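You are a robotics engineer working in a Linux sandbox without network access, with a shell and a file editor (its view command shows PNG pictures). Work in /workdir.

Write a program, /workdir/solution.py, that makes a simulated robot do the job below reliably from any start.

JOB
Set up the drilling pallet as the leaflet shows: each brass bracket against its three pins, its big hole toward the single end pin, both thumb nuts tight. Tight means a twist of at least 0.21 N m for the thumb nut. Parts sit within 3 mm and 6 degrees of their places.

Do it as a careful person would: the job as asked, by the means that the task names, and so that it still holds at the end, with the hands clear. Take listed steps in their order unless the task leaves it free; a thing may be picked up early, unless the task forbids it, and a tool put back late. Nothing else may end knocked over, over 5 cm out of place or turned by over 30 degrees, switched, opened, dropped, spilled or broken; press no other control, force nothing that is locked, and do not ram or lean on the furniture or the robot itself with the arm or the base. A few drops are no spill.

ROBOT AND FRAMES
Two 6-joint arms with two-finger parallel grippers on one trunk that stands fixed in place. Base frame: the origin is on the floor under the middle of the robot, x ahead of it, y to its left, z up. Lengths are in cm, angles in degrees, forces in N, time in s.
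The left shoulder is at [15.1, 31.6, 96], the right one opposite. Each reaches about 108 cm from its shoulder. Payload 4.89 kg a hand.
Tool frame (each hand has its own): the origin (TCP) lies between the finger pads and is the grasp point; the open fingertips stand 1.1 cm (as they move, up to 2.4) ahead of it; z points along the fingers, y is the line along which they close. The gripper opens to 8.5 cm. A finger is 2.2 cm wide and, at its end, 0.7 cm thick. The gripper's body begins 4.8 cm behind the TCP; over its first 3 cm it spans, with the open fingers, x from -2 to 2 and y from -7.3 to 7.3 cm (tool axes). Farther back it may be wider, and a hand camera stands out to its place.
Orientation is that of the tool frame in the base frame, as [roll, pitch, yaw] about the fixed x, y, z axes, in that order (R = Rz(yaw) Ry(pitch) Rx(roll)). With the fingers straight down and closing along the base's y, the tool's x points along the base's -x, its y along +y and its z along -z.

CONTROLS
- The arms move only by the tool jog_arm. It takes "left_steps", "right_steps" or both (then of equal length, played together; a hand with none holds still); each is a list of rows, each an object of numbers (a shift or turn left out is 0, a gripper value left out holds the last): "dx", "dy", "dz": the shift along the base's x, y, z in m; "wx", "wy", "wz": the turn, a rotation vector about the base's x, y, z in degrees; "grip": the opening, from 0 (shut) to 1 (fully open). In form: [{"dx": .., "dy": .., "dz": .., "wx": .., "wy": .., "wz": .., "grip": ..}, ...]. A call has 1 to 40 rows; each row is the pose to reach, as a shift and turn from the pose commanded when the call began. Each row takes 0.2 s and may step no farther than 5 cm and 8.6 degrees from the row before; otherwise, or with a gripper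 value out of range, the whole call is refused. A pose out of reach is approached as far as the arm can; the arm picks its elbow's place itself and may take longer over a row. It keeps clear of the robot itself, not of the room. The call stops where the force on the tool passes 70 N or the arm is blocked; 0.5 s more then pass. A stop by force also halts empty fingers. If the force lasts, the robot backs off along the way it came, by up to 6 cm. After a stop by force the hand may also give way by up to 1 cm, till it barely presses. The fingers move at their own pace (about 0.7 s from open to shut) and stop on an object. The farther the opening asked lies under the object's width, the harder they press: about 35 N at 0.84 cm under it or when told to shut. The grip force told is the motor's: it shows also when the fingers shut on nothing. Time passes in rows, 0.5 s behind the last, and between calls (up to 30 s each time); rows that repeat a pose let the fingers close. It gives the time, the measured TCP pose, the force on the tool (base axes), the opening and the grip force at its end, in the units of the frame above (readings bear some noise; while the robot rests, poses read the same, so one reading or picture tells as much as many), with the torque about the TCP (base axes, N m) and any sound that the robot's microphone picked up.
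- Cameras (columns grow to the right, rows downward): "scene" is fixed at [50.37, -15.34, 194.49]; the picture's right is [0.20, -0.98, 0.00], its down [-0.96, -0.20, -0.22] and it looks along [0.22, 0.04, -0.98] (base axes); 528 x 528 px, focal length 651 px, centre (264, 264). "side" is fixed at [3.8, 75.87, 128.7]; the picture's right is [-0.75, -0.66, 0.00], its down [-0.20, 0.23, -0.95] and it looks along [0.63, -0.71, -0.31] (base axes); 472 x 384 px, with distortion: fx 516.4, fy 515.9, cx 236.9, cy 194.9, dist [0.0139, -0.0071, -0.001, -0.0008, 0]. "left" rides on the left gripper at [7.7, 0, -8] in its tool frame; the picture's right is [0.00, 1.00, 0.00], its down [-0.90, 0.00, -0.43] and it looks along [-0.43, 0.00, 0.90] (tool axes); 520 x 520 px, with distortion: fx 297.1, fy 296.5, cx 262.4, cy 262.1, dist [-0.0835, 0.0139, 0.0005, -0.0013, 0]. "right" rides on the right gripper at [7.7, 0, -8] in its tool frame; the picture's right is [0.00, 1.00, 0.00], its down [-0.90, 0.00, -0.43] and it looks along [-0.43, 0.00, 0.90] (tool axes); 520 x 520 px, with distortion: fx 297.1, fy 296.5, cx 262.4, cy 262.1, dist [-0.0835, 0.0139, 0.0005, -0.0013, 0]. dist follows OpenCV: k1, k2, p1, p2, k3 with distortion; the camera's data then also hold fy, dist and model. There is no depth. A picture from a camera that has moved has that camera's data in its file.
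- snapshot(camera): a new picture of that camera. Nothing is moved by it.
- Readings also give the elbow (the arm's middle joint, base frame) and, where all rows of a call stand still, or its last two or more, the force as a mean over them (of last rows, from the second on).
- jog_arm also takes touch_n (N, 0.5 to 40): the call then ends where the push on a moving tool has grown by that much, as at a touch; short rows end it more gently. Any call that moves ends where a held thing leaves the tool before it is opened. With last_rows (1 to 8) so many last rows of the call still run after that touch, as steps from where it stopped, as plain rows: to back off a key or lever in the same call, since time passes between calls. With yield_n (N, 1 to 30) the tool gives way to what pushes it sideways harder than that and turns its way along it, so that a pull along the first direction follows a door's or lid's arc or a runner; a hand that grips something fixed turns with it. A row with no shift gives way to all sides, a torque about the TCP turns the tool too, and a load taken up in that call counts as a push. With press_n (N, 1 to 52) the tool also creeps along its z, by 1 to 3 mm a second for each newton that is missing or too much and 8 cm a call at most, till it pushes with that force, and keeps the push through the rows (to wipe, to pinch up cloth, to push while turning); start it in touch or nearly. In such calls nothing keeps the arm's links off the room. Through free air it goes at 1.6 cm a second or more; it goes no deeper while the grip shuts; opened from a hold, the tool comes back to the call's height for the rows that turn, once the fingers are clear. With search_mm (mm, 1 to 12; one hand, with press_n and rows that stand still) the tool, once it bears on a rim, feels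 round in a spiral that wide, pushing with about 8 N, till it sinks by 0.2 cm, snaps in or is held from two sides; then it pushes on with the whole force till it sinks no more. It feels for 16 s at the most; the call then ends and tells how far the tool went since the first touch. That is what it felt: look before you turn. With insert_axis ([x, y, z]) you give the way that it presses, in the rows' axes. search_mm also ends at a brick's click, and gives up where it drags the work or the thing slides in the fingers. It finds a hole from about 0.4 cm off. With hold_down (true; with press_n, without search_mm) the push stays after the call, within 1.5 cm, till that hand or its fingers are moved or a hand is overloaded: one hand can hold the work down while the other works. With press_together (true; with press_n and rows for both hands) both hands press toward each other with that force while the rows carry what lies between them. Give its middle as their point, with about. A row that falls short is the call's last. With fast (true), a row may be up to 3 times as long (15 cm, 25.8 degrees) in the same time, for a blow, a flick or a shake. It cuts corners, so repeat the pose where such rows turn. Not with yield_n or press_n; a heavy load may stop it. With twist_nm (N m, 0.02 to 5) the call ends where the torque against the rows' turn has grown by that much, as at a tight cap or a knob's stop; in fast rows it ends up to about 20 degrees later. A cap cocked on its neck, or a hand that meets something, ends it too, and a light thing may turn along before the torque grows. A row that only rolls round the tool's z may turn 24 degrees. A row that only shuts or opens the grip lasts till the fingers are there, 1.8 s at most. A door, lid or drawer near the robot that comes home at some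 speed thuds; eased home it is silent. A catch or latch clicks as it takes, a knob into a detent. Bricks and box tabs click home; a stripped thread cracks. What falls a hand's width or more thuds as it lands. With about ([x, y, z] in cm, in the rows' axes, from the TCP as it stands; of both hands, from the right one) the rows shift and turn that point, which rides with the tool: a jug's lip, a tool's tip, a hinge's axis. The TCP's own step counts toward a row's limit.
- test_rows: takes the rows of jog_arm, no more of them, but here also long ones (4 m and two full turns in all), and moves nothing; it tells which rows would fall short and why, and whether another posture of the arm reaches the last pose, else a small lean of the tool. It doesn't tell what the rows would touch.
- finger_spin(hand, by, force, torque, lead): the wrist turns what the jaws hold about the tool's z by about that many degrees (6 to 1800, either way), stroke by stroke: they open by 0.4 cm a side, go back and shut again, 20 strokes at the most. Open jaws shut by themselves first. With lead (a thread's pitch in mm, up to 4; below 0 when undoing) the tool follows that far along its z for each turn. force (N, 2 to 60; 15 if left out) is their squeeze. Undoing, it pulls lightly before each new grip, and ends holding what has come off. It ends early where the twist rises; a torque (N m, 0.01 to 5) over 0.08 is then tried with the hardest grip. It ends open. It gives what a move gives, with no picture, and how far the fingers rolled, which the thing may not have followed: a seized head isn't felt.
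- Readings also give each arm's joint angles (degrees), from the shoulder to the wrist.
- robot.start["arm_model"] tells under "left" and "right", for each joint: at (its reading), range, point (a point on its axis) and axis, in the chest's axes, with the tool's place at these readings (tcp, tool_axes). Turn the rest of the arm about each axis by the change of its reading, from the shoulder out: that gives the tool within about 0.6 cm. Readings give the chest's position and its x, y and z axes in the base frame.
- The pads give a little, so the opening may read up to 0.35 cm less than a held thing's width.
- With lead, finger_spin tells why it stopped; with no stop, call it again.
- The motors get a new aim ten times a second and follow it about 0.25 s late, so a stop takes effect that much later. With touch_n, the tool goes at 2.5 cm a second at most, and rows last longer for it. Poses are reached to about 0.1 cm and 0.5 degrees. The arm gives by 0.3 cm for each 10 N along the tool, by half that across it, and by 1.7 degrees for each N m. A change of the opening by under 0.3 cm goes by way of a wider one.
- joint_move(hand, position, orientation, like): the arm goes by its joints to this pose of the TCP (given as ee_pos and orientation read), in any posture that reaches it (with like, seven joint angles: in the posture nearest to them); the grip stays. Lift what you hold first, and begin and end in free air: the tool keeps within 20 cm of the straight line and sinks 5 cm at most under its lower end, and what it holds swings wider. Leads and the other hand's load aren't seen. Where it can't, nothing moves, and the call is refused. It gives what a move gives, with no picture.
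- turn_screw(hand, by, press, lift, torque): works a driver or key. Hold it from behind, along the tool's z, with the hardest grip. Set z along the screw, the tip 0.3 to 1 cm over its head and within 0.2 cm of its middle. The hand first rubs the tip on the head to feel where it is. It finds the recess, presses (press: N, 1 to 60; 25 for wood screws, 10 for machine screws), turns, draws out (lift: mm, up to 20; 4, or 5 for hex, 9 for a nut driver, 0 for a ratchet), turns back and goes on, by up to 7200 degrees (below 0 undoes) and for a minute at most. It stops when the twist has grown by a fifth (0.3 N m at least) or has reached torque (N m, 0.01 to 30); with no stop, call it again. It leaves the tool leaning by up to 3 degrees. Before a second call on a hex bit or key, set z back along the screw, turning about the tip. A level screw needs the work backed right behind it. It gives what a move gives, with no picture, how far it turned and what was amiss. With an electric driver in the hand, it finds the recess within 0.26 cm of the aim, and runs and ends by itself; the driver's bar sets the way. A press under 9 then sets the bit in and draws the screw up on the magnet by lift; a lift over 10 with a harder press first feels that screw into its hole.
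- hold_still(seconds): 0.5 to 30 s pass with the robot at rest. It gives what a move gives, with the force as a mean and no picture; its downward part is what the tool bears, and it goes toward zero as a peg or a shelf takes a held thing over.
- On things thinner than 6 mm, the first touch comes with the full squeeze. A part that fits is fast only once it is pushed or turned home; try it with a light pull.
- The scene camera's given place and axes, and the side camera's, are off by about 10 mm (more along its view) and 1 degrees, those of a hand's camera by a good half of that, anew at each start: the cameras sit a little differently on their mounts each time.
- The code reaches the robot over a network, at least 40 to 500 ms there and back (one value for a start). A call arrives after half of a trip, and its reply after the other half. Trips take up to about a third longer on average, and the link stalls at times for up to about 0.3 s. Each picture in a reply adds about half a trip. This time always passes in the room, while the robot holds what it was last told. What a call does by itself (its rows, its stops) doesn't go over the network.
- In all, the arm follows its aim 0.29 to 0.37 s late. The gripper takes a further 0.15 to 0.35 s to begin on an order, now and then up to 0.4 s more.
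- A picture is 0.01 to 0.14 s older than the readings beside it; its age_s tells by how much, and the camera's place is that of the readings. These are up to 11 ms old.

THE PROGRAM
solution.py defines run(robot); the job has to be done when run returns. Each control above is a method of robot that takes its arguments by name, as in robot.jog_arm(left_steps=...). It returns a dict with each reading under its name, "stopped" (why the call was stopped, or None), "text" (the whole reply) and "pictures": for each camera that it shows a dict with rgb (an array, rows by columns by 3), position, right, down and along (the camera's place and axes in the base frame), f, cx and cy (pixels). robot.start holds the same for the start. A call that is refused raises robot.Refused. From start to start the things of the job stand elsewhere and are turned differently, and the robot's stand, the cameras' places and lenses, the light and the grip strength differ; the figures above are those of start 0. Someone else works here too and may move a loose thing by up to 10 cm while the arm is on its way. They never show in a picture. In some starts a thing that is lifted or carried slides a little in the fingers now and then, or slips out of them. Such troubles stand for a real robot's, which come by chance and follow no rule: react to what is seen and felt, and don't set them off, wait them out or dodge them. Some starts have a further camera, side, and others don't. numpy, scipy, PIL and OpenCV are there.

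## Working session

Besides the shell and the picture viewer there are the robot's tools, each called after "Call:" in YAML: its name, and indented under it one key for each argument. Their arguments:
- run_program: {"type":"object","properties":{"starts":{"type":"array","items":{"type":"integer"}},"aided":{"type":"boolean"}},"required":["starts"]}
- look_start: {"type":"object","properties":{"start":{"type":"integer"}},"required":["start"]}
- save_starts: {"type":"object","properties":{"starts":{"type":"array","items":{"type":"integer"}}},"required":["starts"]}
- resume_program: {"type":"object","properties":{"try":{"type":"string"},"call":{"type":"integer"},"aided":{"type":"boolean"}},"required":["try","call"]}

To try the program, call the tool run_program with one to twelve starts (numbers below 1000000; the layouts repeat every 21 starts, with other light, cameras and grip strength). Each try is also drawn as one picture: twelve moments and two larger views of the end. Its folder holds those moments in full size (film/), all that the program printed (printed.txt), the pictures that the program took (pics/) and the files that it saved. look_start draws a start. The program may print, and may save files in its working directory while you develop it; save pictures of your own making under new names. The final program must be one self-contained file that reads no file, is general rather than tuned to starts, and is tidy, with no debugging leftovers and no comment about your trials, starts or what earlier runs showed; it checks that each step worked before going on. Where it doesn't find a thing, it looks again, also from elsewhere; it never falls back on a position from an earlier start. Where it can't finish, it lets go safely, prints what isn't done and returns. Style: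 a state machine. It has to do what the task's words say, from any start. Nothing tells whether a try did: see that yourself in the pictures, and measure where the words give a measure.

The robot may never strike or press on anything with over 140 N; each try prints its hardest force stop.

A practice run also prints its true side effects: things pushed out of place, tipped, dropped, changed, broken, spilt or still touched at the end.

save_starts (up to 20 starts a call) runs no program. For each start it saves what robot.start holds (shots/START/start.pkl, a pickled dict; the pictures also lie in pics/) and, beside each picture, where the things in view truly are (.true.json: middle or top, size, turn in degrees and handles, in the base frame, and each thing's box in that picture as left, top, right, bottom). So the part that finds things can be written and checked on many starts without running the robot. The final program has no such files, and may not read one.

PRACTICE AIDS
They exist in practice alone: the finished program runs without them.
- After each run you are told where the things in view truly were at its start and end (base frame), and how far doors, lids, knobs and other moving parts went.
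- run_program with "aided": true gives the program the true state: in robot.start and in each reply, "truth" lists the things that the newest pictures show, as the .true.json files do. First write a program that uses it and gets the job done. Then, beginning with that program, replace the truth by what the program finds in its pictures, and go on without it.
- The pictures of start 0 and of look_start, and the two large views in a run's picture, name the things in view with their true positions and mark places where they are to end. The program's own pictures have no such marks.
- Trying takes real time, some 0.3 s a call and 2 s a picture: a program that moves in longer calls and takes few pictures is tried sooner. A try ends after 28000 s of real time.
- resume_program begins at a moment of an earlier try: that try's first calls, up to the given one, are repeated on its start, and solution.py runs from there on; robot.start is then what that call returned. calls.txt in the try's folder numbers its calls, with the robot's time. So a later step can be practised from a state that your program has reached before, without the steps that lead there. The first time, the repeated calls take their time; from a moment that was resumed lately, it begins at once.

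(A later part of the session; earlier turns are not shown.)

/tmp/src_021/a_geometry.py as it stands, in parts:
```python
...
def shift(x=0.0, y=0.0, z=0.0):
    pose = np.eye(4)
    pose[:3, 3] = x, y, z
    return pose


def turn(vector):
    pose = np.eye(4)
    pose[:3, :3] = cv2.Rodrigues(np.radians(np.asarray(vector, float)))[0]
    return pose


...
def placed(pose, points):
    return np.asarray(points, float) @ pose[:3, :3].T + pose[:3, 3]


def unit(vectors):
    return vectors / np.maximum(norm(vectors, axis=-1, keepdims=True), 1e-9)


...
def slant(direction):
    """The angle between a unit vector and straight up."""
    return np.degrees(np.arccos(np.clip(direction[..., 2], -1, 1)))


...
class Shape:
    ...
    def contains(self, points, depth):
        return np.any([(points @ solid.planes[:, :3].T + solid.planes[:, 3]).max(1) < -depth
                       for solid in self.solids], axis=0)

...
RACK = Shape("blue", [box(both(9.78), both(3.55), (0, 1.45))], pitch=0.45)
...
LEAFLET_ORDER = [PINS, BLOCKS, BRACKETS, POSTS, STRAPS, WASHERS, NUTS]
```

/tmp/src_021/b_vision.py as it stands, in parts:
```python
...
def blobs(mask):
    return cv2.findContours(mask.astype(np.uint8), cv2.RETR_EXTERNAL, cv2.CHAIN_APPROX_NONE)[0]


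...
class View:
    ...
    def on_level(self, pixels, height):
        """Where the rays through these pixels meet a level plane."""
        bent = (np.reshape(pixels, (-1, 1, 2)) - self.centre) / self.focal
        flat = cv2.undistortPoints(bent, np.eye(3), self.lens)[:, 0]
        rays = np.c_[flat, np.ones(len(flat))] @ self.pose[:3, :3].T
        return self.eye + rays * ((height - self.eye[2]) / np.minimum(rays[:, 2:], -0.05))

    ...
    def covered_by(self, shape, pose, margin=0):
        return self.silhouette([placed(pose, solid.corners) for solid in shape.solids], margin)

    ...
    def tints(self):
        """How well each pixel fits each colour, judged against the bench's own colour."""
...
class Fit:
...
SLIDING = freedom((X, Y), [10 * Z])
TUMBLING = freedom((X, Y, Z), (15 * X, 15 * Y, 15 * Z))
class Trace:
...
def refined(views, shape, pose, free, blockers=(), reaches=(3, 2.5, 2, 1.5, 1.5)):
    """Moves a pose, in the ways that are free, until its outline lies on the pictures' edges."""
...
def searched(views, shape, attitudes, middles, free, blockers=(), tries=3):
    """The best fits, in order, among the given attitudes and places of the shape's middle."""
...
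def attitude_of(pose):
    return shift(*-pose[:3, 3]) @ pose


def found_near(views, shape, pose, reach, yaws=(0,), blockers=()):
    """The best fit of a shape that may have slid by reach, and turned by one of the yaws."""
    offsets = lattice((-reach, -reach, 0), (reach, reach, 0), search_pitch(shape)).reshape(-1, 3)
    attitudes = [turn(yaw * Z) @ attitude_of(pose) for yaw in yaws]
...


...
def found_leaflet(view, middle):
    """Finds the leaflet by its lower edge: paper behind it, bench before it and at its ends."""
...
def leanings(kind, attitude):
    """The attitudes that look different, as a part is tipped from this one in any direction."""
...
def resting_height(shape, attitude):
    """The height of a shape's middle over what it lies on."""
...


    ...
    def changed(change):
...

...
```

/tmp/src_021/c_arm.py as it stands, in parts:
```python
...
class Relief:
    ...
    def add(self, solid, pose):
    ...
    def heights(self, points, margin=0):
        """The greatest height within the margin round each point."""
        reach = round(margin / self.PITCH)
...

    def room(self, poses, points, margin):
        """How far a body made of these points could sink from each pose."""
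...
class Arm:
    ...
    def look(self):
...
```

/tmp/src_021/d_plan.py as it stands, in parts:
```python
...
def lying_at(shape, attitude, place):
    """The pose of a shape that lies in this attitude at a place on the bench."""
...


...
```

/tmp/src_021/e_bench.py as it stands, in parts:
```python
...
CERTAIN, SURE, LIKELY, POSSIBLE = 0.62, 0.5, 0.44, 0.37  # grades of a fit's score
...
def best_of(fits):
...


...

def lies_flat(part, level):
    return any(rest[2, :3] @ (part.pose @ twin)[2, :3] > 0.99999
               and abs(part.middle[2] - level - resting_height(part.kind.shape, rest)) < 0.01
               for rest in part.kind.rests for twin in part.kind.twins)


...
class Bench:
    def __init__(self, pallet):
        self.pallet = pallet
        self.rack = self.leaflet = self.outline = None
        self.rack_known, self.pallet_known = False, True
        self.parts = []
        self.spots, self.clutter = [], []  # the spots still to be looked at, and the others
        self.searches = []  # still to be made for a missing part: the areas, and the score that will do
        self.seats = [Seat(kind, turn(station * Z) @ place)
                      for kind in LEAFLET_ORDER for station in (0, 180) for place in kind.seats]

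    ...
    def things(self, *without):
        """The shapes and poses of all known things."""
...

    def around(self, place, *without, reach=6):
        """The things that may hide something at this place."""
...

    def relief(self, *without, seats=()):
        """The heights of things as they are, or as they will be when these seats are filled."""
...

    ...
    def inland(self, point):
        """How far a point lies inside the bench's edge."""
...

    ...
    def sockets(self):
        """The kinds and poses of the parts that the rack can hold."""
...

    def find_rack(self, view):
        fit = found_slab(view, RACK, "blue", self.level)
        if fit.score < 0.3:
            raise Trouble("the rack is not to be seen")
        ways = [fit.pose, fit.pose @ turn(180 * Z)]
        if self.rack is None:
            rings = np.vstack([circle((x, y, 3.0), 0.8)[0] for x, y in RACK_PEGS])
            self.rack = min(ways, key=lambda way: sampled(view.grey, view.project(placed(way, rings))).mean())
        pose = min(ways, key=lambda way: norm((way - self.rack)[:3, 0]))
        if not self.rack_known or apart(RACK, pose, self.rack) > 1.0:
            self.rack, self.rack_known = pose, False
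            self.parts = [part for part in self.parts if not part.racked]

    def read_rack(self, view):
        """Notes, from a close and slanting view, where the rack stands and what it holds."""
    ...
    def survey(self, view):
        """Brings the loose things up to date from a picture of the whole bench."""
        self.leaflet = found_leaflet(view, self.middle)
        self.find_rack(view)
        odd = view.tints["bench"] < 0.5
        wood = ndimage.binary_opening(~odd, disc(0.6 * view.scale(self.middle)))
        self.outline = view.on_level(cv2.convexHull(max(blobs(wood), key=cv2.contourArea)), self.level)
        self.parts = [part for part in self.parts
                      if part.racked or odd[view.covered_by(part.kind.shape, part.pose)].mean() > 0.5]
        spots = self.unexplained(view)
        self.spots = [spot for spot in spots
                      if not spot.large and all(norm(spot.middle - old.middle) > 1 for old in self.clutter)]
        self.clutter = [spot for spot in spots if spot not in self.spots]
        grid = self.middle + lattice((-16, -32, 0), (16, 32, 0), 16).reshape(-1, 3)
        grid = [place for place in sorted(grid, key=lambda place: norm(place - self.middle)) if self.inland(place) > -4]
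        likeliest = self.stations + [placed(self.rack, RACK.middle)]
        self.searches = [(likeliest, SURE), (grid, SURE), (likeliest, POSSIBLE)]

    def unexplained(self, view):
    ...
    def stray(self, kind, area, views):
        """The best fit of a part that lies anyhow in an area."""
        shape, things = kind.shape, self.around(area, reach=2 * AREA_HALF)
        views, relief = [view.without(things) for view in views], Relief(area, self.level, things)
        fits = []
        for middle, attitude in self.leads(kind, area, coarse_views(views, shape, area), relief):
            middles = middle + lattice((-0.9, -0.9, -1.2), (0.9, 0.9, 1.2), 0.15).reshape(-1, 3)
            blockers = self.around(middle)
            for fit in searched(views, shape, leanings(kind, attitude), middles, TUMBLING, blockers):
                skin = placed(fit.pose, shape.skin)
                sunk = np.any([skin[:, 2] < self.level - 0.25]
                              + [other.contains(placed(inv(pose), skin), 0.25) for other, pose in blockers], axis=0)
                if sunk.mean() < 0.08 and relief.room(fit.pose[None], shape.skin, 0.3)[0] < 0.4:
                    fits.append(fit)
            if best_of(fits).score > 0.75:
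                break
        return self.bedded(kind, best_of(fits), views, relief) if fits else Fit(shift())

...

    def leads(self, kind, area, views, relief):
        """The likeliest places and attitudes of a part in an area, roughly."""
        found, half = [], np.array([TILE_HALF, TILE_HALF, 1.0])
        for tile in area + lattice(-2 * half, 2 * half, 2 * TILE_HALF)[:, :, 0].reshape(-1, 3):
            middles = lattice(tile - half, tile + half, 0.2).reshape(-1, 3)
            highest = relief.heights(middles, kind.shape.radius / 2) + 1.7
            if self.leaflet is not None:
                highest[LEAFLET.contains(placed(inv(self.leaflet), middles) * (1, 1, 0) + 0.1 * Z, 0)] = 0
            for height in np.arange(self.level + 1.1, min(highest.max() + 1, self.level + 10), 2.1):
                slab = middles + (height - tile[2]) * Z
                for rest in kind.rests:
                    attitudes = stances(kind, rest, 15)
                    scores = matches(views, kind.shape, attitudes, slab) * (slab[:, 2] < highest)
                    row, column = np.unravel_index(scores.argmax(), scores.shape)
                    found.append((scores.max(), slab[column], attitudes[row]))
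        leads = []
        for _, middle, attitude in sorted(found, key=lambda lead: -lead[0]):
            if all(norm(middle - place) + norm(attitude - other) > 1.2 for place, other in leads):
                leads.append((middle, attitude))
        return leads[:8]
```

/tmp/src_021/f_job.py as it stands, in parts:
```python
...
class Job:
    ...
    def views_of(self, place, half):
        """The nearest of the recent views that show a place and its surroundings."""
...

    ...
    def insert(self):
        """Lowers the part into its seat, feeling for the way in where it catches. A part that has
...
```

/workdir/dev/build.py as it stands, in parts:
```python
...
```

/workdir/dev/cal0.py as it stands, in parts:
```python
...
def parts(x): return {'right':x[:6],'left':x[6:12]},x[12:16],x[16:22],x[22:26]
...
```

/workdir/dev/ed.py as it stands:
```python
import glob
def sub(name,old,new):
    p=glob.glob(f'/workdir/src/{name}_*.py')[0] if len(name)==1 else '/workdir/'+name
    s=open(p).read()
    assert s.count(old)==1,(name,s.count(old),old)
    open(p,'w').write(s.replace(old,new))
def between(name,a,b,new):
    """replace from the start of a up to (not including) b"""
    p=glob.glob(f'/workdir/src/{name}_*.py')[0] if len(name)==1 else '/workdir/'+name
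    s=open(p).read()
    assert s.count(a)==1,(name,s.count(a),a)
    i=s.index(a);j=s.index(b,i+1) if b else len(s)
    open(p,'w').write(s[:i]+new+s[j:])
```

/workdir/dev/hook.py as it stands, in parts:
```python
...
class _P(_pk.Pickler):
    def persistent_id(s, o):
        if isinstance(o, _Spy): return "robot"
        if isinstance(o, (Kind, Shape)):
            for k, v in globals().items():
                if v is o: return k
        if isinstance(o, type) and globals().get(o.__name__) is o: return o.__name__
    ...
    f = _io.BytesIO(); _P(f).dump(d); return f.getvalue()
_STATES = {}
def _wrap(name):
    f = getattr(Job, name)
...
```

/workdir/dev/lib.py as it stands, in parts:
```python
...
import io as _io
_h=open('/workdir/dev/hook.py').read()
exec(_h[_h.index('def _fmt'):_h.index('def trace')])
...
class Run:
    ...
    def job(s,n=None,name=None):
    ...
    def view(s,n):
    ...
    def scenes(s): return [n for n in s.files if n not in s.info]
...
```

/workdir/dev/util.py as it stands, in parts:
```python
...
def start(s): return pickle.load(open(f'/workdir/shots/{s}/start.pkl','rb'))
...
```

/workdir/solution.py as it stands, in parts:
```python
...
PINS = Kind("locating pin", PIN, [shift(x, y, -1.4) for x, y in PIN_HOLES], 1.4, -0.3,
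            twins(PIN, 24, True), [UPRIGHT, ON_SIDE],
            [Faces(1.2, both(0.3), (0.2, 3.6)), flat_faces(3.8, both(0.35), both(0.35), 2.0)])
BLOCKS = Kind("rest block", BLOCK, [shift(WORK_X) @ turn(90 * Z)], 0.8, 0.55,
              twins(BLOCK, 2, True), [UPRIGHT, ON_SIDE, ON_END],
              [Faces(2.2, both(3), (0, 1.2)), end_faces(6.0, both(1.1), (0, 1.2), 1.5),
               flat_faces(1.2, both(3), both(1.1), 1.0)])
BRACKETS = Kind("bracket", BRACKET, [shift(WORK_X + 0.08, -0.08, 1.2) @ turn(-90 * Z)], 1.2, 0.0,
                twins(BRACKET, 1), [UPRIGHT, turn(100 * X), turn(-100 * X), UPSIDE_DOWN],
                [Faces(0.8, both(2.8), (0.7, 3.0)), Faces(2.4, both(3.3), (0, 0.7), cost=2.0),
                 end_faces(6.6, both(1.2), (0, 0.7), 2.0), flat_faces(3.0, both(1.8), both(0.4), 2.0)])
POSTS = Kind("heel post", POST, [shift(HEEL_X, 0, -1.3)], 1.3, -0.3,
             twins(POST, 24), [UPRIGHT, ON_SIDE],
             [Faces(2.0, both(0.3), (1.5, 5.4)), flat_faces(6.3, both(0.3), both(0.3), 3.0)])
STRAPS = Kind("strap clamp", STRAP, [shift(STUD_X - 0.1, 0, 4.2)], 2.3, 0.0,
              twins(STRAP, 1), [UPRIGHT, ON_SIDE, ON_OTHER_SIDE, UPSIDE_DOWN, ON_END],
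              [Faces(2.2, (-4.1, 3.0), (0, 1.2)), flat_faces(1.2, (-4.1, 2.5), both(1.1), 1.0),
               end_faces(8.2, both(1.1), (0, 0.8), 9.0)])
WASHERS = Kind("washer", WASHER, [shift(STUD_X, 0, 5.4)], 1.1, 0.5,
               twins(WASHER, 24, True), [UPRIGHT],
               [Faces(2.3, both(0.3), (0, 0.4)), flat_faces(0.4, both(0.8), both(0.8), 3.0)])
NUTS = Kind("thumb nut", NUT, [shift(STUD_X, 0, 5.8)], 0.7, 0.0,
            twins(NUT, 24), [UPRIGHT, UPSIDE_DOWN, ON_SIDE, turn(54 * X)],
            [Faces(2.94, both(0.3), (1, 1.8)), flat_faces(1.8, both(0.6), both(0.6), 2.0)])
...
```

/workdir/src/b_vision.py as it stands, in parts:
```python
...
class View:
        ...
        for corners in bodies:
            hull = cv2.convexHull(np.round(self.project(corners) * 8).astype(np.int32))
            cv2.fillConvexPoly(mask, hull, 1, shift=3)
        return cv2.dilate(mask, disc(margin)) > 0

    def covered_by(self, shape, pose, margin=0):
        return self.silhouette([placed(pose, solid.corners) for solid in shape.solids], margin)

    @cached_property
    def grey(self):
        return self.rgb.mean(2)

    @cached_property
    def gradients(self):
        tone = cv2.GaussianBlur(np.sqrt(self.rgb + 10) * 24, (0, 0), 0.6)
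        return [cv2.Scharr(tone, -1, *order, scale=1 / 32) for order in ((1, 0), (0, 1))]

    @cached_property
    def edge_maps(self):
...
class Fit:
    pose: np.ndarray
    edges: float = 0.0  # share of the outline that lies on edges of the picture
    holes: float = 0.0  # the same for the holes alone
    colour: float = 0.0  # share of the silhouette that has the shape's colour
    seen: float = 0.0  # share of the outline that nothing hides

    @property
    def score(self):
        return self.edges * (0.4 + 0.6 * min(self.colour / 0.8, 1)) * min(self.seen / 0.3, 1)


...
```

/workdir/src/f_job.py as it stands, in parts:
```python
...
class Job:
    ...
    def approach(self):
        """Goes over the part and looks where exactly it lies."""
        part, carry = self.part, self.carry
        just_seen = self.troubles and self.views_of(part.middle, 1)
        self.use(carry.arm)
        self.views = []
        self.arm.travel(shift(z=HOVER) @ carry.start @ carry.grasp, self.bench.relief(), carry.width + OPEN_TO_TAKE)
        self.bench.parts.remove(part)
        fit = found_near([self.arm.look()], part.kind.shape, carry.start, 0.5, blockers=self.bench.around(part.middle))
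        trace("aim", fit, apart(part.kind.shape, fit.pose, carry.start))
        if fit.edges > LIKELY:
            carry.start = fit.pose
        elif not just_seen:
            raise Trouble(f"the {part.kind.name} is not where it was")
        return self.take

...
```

```bash
cd /workdir; python3 - <<'EOF'
import sys; sys.path.insert(0,'dev')
from ed import sub
sub('b', '''    @cached_property
    def grey(self):
''', '''    def differs_from(self, earlier):
        """Which pixels have changed since an earlier view by the same fixed camera."""
        change = cv2.GaussianBlur(np.log((self.rgb + 20) / (earlier.rgb + 20)), (0, 0), 0.8)
        return abs(change - np.median(change, (0, 1))).max(2) > 0.12

    @cached_property
    def grey(self):
''')
sub('b', '''that nothing hides

    @property
    def score(self):
        return self.edges * ''', '''that nothing hides
    credit: float = 1.0  # what other evidence says for or against it

    @property
    def score(self):
        return self.credit * self.edges * ''')
sub('e', '''def lies_flat(part, level):
''', '''def tipped_up(kind, pose):
    """The direction that would be straight up if a part lay flat in the nearest of its rests."""
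    return min(((pose @ twin)[:3, :3] @ rest[2, :3] for rest in kind.rests for twin in kind.twins), key=slant)


def lies_flat(part, level):
''')
sub('e', '''        self.rack_known, self.pallet_known = False, True
''', '''        self.first_view = self.last_view = self.changed = None  # from the surveys
        self.rack_known, self.pallet_known = False, True
''')
sub('e', '''        self.leaflet = found_leaflet(view, self.middle)
''', '''        self.first_view, self.last_view = self.first_view or view, view
        self.changed = view.differs_from(self.first_view)
        self.leaflet = found_leaflet(view, self.middle)
''')
sub('e', '''        likeliest = self.stations + [placed(self.rack, RACK.middle)]
        self.searches = [(likeliest, SURE), (grid, SURE), (likeliest, POSSIBLE)]
''', '''        likeliest = self.new_places(view) + self.stations + [placed(self.rack, RACK.middle)]
        self.searches = [(likeliest, SURE), (grid, SURE), (likeliest, POSSIBLE)]

    def new_places(self, view):
        """The places on the bench where something unknown has come to lie since the first survey."""
        scale, new = view.scale(self.middle), self.changed & (view.tints["bench"] < 0.5)
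        for shape, pose in self.things() + [(kind.shape, pose) for kind, pose in self.sockets()]:
            new &= ~view.covered_by(shape, pose, 1)
        found = sorted(blobs(ndimage.binary_opening(new, np.ones((2, 2)))), key=cv2.contourArea, reverse=True)
        places = [view.on_level(blob, self.level + 1).mean(0)
                  for blob in found if cv2.contourArea(blob) > 0.4 * scale ** 2]
        return [place for place in places if self.inland(place) > 0][:3]
''')
s=open('src/e_bench.py').read()
a=s.index('            for fit in searched(views, shape, leanings');b=s.index('    def leads(self')
s=s[:a]+'''            flat = found_near(views, shape, self.laid(shape, attitude, middle, relief), 0.9, (-7, 0, 7), blockers)
            for fit in [flat] + searched(views, shape, leanings(kind, attitude), middles, TUMBLING, blockers):
                fits.append(replace(fit, credit=self.credit(kind, fit.pose, relief)))
            if best_of(fits).score > 0.92:
                break
        return self.bedded(kind, best_of(fits), views, relief) if fits else Fit(shift())

    def credit(self, kind, pose, relief):
        """How believable it is that a part lies in a pose. It can neither float nor sink into
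        things, it leans only on something, and its fall leaves a change in the survey."""
        skin = placed(pose, kind.shape.skin)
        sunk = np.any([skin[:, 2] < self.level - 0.25] + [
            other.contains(placed(inv(where), skin), 0.25) for other, where in self.around(pose[:3, 3])], axis=0)
        if sunk.mean() > 0.08 or relief.room(pose[None], kind.shape.skin, 0.3)[0] > 0.4:
            return 0.0
        credit = 0.75 if slant(tipped_up(kind, pose)) > 10 and np.ptp(relief.heights(skin, 0.5)) < 0.1 else 1.0
        if self.last_view is self.first_view:
            return credit
        covered = self.last_view.covered_by(kind.shape, pose)
        return credit * (1.25 if self.changed[covered].sum() >= 0.25 * covered.sum() else 0.6)

    def laid(self, shape, attitude, middle, relief):
        """The pose of a shape that lies in this attitude on the surface nearest to its foot."""
        foot = middle[2] - resting_height(shape, attitude)
        floor = min((self.level, self.pallet[2, 3], relief.heights(middle)), key=lambda height: abs(height - foot))
        return lying_at(shape, attitude, np.r_[middle[:2], floor])

    def bedded(self, kind, fit, views, relief):
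        """Lays a fit that is nearly level flat on what is under it, and raises any other out of that."""
        shape, middle, up = kind.shape, placed(fit.pose, kind.shape.middle), tipped_up(kind, fit.pose)
        pose = self.laid(shape, turn(slant(up) * unit(np.cross(up, Z))) @ attitude_of(fit.pose), middle, relief)
        if slant(up) < 10 and norm(placed(pose, shape.middle) - middle) < 0.5:
            flat = refined(views, shape, pose, SLIDING, self.around(middle))
            if flat.score * fit.credit > 0.75 * fit.score:
                return replace(fit, pose=flat.pose)
        sunk = -relief.room(fit.pose[None], shape.skin, 0)[0]
        return replace(fit, pose=shift(z=sunk * (0 < sunk < 0.3)) @ fit.pose)

'''+s[b:]
open('src/e_bench.py','w').write(s)
sub('e', '''        self.parts = [part for part in self.parts
                      if part.racked or odd[view.covered_by(part.kind.shape, part.pose)].mean() > 0.5]
''', '''        for part in [part for part in self.parts if not part.racked]:
            covered = view.covered_by(part.kind.shape, part.pose)
            if odd[covered].sum() < 0.5 * covered.sum() < 5 * self.changed[covered].sum():
                self.parts.remove(part)
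''')
sub('f', '''        """Goes over the part and looks where exactly it lies."""
        part, carry = self.part, self.carry
        just_seen = self.troubles and self.views_of(part.middle, 1)
''', '''        """Goes over the part and looks where exactly it lies. For one that has tumbled, the views
        in which it was found count as well."""
        part, carry = self.part, self.carry
        just_seen = self.views_of(part.middle, 1) if self.troubles else []
''')
sub('f', '''        fit = found_near([self.arm.look()], part.kind.shape, carry.start, 0.5, blockers=self.bench.around(part.middle))
''', '''        views = [self.arm.look()] + (just_seen if abs(part.pose[2, 2]) < 0.9 else [])
        fit = found_near(views, part.kind.shape, carry.start, 0.5, blockers=self.bench.around(part.middle))
''')
sub('dev/hook.py', '''        if isinstance(o, _Spy): return "robot"
''', '''        if isinstance(o, _Spy): return "robot"
        if isinstance(o, View) or isinstance(o, np.ndarray) and o.size > 100000: return "_NONE"
''')
sub('dev/hook.py', '''_STATES = {}
''', '''_STATES = {}; _NONE = None
''')
open('dev/lib.py','a').write('_NONE=None\n')
EOF
cat dev/t_stray.py
```

```text
from lib import *
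from t_hand import true_near
cv2.setNumThreads(1)
for a in sys.argv[1:]:
    r,st,n=map(int,a.split(':'));R=Run(r,st);j=R.job(n,'search');b=j.bench
    p=R.job(n,'choose').bench.parts[-1];area=min(b.stations,key=lambda s:norm(s-p.middle))
    ms=[m for m in R.info if n-22<m<=n and norm(placed(R.info[m]['pose'],25*Z)-area)<3][-3:]
    f=b.stray(p.kind,area,[R.view(m) for m in ms]);t=true_near(R,ms[0],p.kind,p.middle)
    print(a,p.kind.name,fmt(f),placed(f.pose,p.kind.shape.middle).round(2),t and (t['centre'],t['tilt']))
    b.note(p.kind,f.pose);j.choose()
```

```bash
cd /workdir; python3 - <<'EOF'
import sys; sys.path.insert(0,'dev')
from ed import sub
sub('e','if odd[covered].sum() < 0.5 * covered.sum() < 5 * self.changed[covered].sum():','if odd[covered].mean() < 0.5 and self.changed[covered].mean() > 0.1:')
EOF
cd dev; cat > t_search.py <<'EOF'
"""replays recorded stray searches whose old score was over a bound: t_search.py BOUND run:start[:last call]"""
from lib import *
import re
cv2.setNumThreads(1)
K={k.name:k for k in LEAFLET_ORDER}
for a in sys.argv[2:]:
    run,st,*last=map(int,a.split(':'));R=Run(run,st);sc=R.scenes();first=R.view(sc[0]);seen=set()
    for l in open(R.dir+'/log.txt'):
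        m=re.match(r' *(\d+) \d+s stray \[(.*?)\] (.*?) <.* t([\d.]+)\).*S(\d\.\d+)> \[(.*)\]',l)
        if not m or float(m[5])<float(sys.argv[1]) or last and int(m[1])>last[0]: continue
        n=int(m[1]);area=np.array(m[2].split(),float);k=K[m[3]];old=np.array(m[6].split(),float)
        s=max(x for x in sc if x<=n);v=R.view(s)
        b=R.job(n,'search').bench;b.first_view,b.last_view,b.changed=first,v,v.differs_from(first)
        if s not in seen: seen.add(s);print(a,s,'new',[p[:2].round(1).tolist() for p in b.new_places(v)])
        ms=[x for x in R.info if s<x<=n and norm(placed(R.info[x]['pose'],25*Z)-area)<3][-3:]
        t=time.time();f=b.stray(k,area,[R.view(x) for x in ms]);mid=placed(f.pose,k.shape.middle)
        print('   ',n,k.name[:5],f'old {m[5]} t{m[4]} new {f.score:.2f} x{f.credit:.2f} t{slant(f.pose[:3,2]):.0f}',mid.round(1),f'moved {norm(mid-old):.2f} {time.time()-t:.0f}s',flush=True)
EOF
python3 t_search.py .455 21:21 > /tmp/a.txt & python3 t_search.py .455 15:2 15:5 15:6 15:8 > /tmp/b.txt; wait; cat /tmp/a.txt /tmp/b.txt
```

```text
21:21 44 new []
    68 locat old 0.77 t90.0 new 0.95 x1.25 t90 [ 92.6 -20.1  76.9] moved 0.00 15s
21:21 81 new [[71.4, -3.2]]
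    93 locat old 0.46 t54.4 new 0.65 x1.25 t90 [71.6 -3.7 74.7] moved 0.30 17s
    123 locat old 0.60 t90.0 new 0.81 x1.25 t90 [71.5 -3.4 74.7] moved 0.00 15s
    141 locat old 0.49 t90.0 new 0.31 x0.60 t90 [108.3 -21.   74.7] moved 0.46 14s
    159 locat old 0.53 t90.0 new 0.32 x0.60 t90 [108.4 -20.   74.7] moved 0.77 12s
21:21 214 new [[77.5, -1.9]]
    238 locat old 0.56 t0.0 new 0.34 x0.60 t0 [87.4  0.3 78.2] moved 0.01 16s
21:21 252 new [[77.5, -1.9]]
    271 locat old 0.46 t0.0 new 0.31 x0.60 t0 [87.4  0.2 78.2] moved 0.03 17s
    287 locat old 0.50 t90.0 new 0.73 x1.25 t90 [77.4 -1.8 74.7] moved 0.22 16s
    299 locat old 0.46 t6.5 new 0.28 x0.60 t90 [92.4 -0.5 76.9] moved 5.25 17s
    305 locat old 0.53 t90.0 new 0.26 x0.60 t91 [108.  -20.3  75.5] moved 1.14 12s
    317 locat old 0.49 t45.0 new 0.60 x1.25 t67 [76.7 -1.8 75.2] moved 0.72 17s
    323 locat old 0.53 t90.0 new 0.32 x0.60 t90 [108.3 -19.   74.7] moved 0.63 13s
    330 locat old 0.47 t90.0 new 0.29 x0.60 t90 [107.1   4.9  74.7] moved 0.01 17s
21:21 379 new [[77.5, -1.9]]
    405 thumb old 0.75 t0.0 new 0.17 x0.60 t90 [ 87.8 -49.5  75.5] moved 7.48 27s
    405 locat old 0.51 t10.5 new 0.28 x0.60 t0 [87.3  0.3 78.2] moved 4.11 20s
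21:21 420 new [[77.5, -1.9]]
    440 locat old 0.48 t9.6 new 0.25 x0.60 t0 [87.3  0.1 78.2] moved 4.12 16s
    457 locat old 0.65 t108.4 new 0.81 x1.25 t109 [77.1 -2.  74.7] moved 0.01 16s
15:2 144 new []
    156 rest  old 0.79 t2.8 new 1.00 x1.25 t0 [82.8 -8.8 76.8] moved 0.05 24s
15:2 235 new [[74.9, -9.9]]
    259 brack old 0.77 t21.2 new 0.96 x1.25 t21 [75.1 -9.9 76.9] moved 0.02 38s
15:2 354 new []
    368 washe old 0.77 t4.5 new 1.09 x1.25 t0 [ 84.8 -21.2  81.8] moved 0.05 4s
15:2 377 new []
    391 washe old 0.84 t2.5 new 1.01 x1.25 t0 [ 84.6 -21.   81.8] moved 0.07 4s
15:2 434 new []
    448 washe old 0.81 t7.3 new 1.23 x1.25 t0 [ 81.5 -10.1  76.4] moved 0.13 3s
15:5 149 new []
    161 rest  old 0.73 t25.8 new 0.91 x1.25 t26 [85.7 -3.3 77.3] moved 0.10 26s
15:5 203 new []
    215 brack old 0.74 t14.6 new 0.94 x1.25 t15 [ 91.4 -18.5  78.8] moved 0.14 58s
15:5 274 new []
    286 heel  old 0.59 t91.3 new 1.00 x1.25 t90 [ 85.  -17.9  77.2] moved 0.07 18s
15:5 342 new []
    354 strap old 0.88 t14.9 new 1.10 x1.25 t15 [ 86.5 -17.1  77.9] moved 0.09 84s
15:5 395 new []
    407 strap old 0.76 t15.0 new 0.93 x1.25 t165 [85.7 -6.  77.9] moved 0.16 37s
15:5 473 new [[93.7, -40.1]]
    493 thumb old 0.53 t80.8 new 0.78 x1.25 t90 [ 93.8 -39.6  75.5] moved 0.25 8s
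15:6 234 new []
    246 brack old 0.77 t0.3 new 0.96 x1.25 t0 [84.  -2.3 79.2] moved 0.03 22s
15:6 370 new []
    382 heel  old 0.82 t111.4 new 1.12 x1.25 t110 [87.5 -4.9 77.9] moved 0.05 9s
15:8 53 new []
    67 locat old 0.94 t0.7 new 1.18 x1.25 t0 [ 80.5 -20.4  78.1] moved 0.04 4s
15:8 115 new []
    129 locat old 0.70 t87.7 new 0.87 x1.25 t90 [ 84.4 -27.8  76.8] moved 0.02 8s
15:8 188 new []
    202 locat old 0.49 t82.6 new 0.30 x0.60 t90 [ 87.7 -32.1  75.3] moved 1.31 8s
    202 locat old 0.91 t0.4 new 1.15 x1.25 t0 [85.6 -3.4 78.1] moved 0.05 5s
15:8 410 new []
    422 heel  old 0.58 t87.2 new 1.00 x1.25 t90 [ 80.1 -10.5  77.1] moved 0.19 9s
15:8 493 new []
    507 washe old 0.88 t4.8 new 1.12 x1.25 t0 [ 81.9 -20.4  76.4] moved 0.16 2s
```

```bash
cd /workdir; python3 - <<'EOF'
import sys; sys.path.insert(0,'dev')
from ed import sub
sub('e','''        credit = 0.75 if slant(tipped_up(kind, pose)) > 10 and np.ptp(relief.heights(skin, 0.5)) < 0.1 else 1.0
''','''        propped = np.ptp(relief.heights(skin, 0.5)) > 0.1
        credit = 1.0 if slant(tipped_up(kind, pose)) < 10 else 0.87 if propped else 0.7
''')
sub('e','''things, it leans only on something, and its fall leaves a change in the survey.''','''things, it mostly lies flat, and its fall leaves a change in the survey.''')
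EOF
cat dev/drop.py; for s in 22 34 16 38; do echo "-- $s"; dev/tr 21 $s | cut -c1-130; done
```

```text
# ======== dev: lets parts fall on purpose, to exercise the recovery
_travel = Arm.travel; _D = dict(rng=None, done=set())
_DROP = {PINS: 0.15, BLOCKS: 0.45, BRACKETS: 0.45, POSTS: 0.45, STRAPS: 0.45, WASHERS: 0.5, NUTS: 1.0}
def _travel2(self, target, relief, opening=None, load=None):
    j = _G["job"]
    if _D["rng"] is None: _D["rng"] = np.random.default_rng(int(self.robot.start["pictures"]["scene"]["rgb"].sum()))
    r = _D["rng"]
    key = len(j.bench.open_seats) if j.bench else 0
    if load is None or key in _D["done"] or not j.carry.seats: return _travel(self, target, relief, opening, load)
    _D["done"].add(key)
    if r.random() > _DROP[j.part.kind]: return _travel(self, target, relief, opening, load)
    back = (self.pose - target)[:3, 3] * (1, 1, 0)
    off = unit(back) * min(norm(back), r.choice([0.25, r.uniform(0.5, 3), r.uniform(3, 9)]))
    target = shift(*off) @ target
    room = min(relief.room(target[None], load, 1.5)[0], relief.hand_room(target[None], self.opening, self.opening + 1, 1.5)[0])
    _travel(self, shift(z=max(0, 1.8 - room)) @ target, relief, opening, load)
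    trace("DROPPING", j.part.kind, off); print("DROP", j.part.kind.name, _G["n"])
    self.grip(self.opening + 0.6); self.grip(0)
Arm.travel = _travel2
Job.tighten = lambda self: print("DEV END at nut")
-- 22
136 !! TROUBLE the fingers missed the rest block
144 spot [ 90.1 -36.0  75.  ] 2 thumb nut <(90.0,-35.7,74.0 y-0.0 t0.0) e0.78 S0.78>
148 spot [80.5 18.1  75.  ] 2 rest block <(80.6,18.1,74.0 y-4.7 t0.0) e0.89 S0.89>
148 CARRY rest block 4.22 (80.6,18.1,74.0 y-4.7 t0.0) left True 2.20 lean 150.0 150.0
161 SEARCHED [ 0.1   0.02 -0.06]
327 !! TROUBLE the right arm was stopped in row 9 (right hand): the held thing left the tool
335 spot [ 93.5 -21.9  75.  ] 2 thumb nut <(93.8,-22.0,75.8 y0.0 t180.0) e0.87 S0.87>
347 CARRY thumb nut 29.3 (93.8,-22.0,75.8 y0.0 t180.0) right False 2.94 lean 180.0 180.0
358 CARRY thumb nut 23.5 (71.6,-6.69,75.8 y-165.0 t180.0) left False 2.94 lean 120.0 150.0
371 CARRY thumb nut 11.0 (70.9,-5.90,75.4 y-128.2 t90.0) right False 2.94 lean 135.0 135.0
384 CARRY thumb nut 0.20 (71.5,-6.55,74.0 y15.0 t0.0) right True 2.94 lean 180.0 180.0
396 spun 0.46 True
400 spun 0.28 True
405 spun 0.11 False
408 gauged -0.03
-- 34
225 !! TROUBLE the right arm was stopped in row 8 (right hand): the held thing left the tool
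233 spot [ 72.0 -30.2  75.0] 2 strap clamp <(72.2,-30.6,74.0 y-170.1 t0.0) e0.87 S0.87>
245 CARRY strap clamp 0.29 (72.2,-30.6,74.0 y-170.1 t0.0) right True 2.20 lean 180.0 180.0
-- 16
285 !! TROUBLE the thumb nut is not where it was
293 spot [ 90.0 -40.6  75.  ] 2 thumb nut <(89.9,-40.5,74.0 y-0.0 t0.0) e0.78 S0.78>
305 CARRY thumb nut 0.25 (89.9,-40.5,74.0 y-0.0 t0.0) right True 2.94 lean 180.0 180.0
316 spun 0.38 True
320 spun 0.03 True
324 spun -0.17 False
327 gauged -0.04
-- 38
171 !! TROUBLE the bracket is not where it was
179 spot [ 74.9 -10.7  75.0] 2 bracket <(74.9,-10.9,74.0 y43.1 t0.0) e0.76 S0.76>
183 spot [75.4  5.51 75.0] 2 heel post <(74.8,5.51,74.0 y0.0 t0.0) e0.90 S0.90>
189 CARRY bracket 0.79 (74.9,-10.9,74.0 y43.1 t0.0) right True 0.80 lean 170.0 170.0
```

```bash
cd /workdir; python3 - <<'EOF'
import sys; sys.path.insert(0,'dev')
from ed import sub
sub('dev/drop.py','_DROP = {PINS: 0.15, BLOCKS: 0.45, BRACKETS: 0.45, POSTS: 0.45, STRAPS: 0.45, WASHERS: 0.5, NUTS: 1.0}','_G["cap"] = 3300\n_DROP = {PINS: 0.35, BLOCKS: 0.2, BRACKETS: 0.25, POSTS: 0.3, STRAPS: 0.2, WASHERS: 0.4, NUTS: 0.5}')
sub('dev/drop.py','r.choice([0.25, r.uniform(0.5, 3), r.uniform(3, 9)]))','r.choice([r.uniform(0.2, 6), r.uniform(0, norm(back)), max(0, norm(back) - r.uniform(0.3, 5))]))')
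sub('dev/drop.py','Job.tighten = lambda self: print("DEV END at nut")\n','')
EOF
python3 dev/build.py dev/drop.py; cp -r src /tmp/src_022; python3 -c "import ast;ast.parse(open('solution.py').read())"; tail -4 solution.py
```

```text
    _travel(self, shift(z=max(0, 1.8 - room)) @ target, relief, opening, load)
    trace("DROPPING", j.part.kind, off); print("DROP", j.part.kind.name, _G["n"])
    self.grip(self.opening + 0.6); self.grip(0)
Arm.travel = _travel2
```

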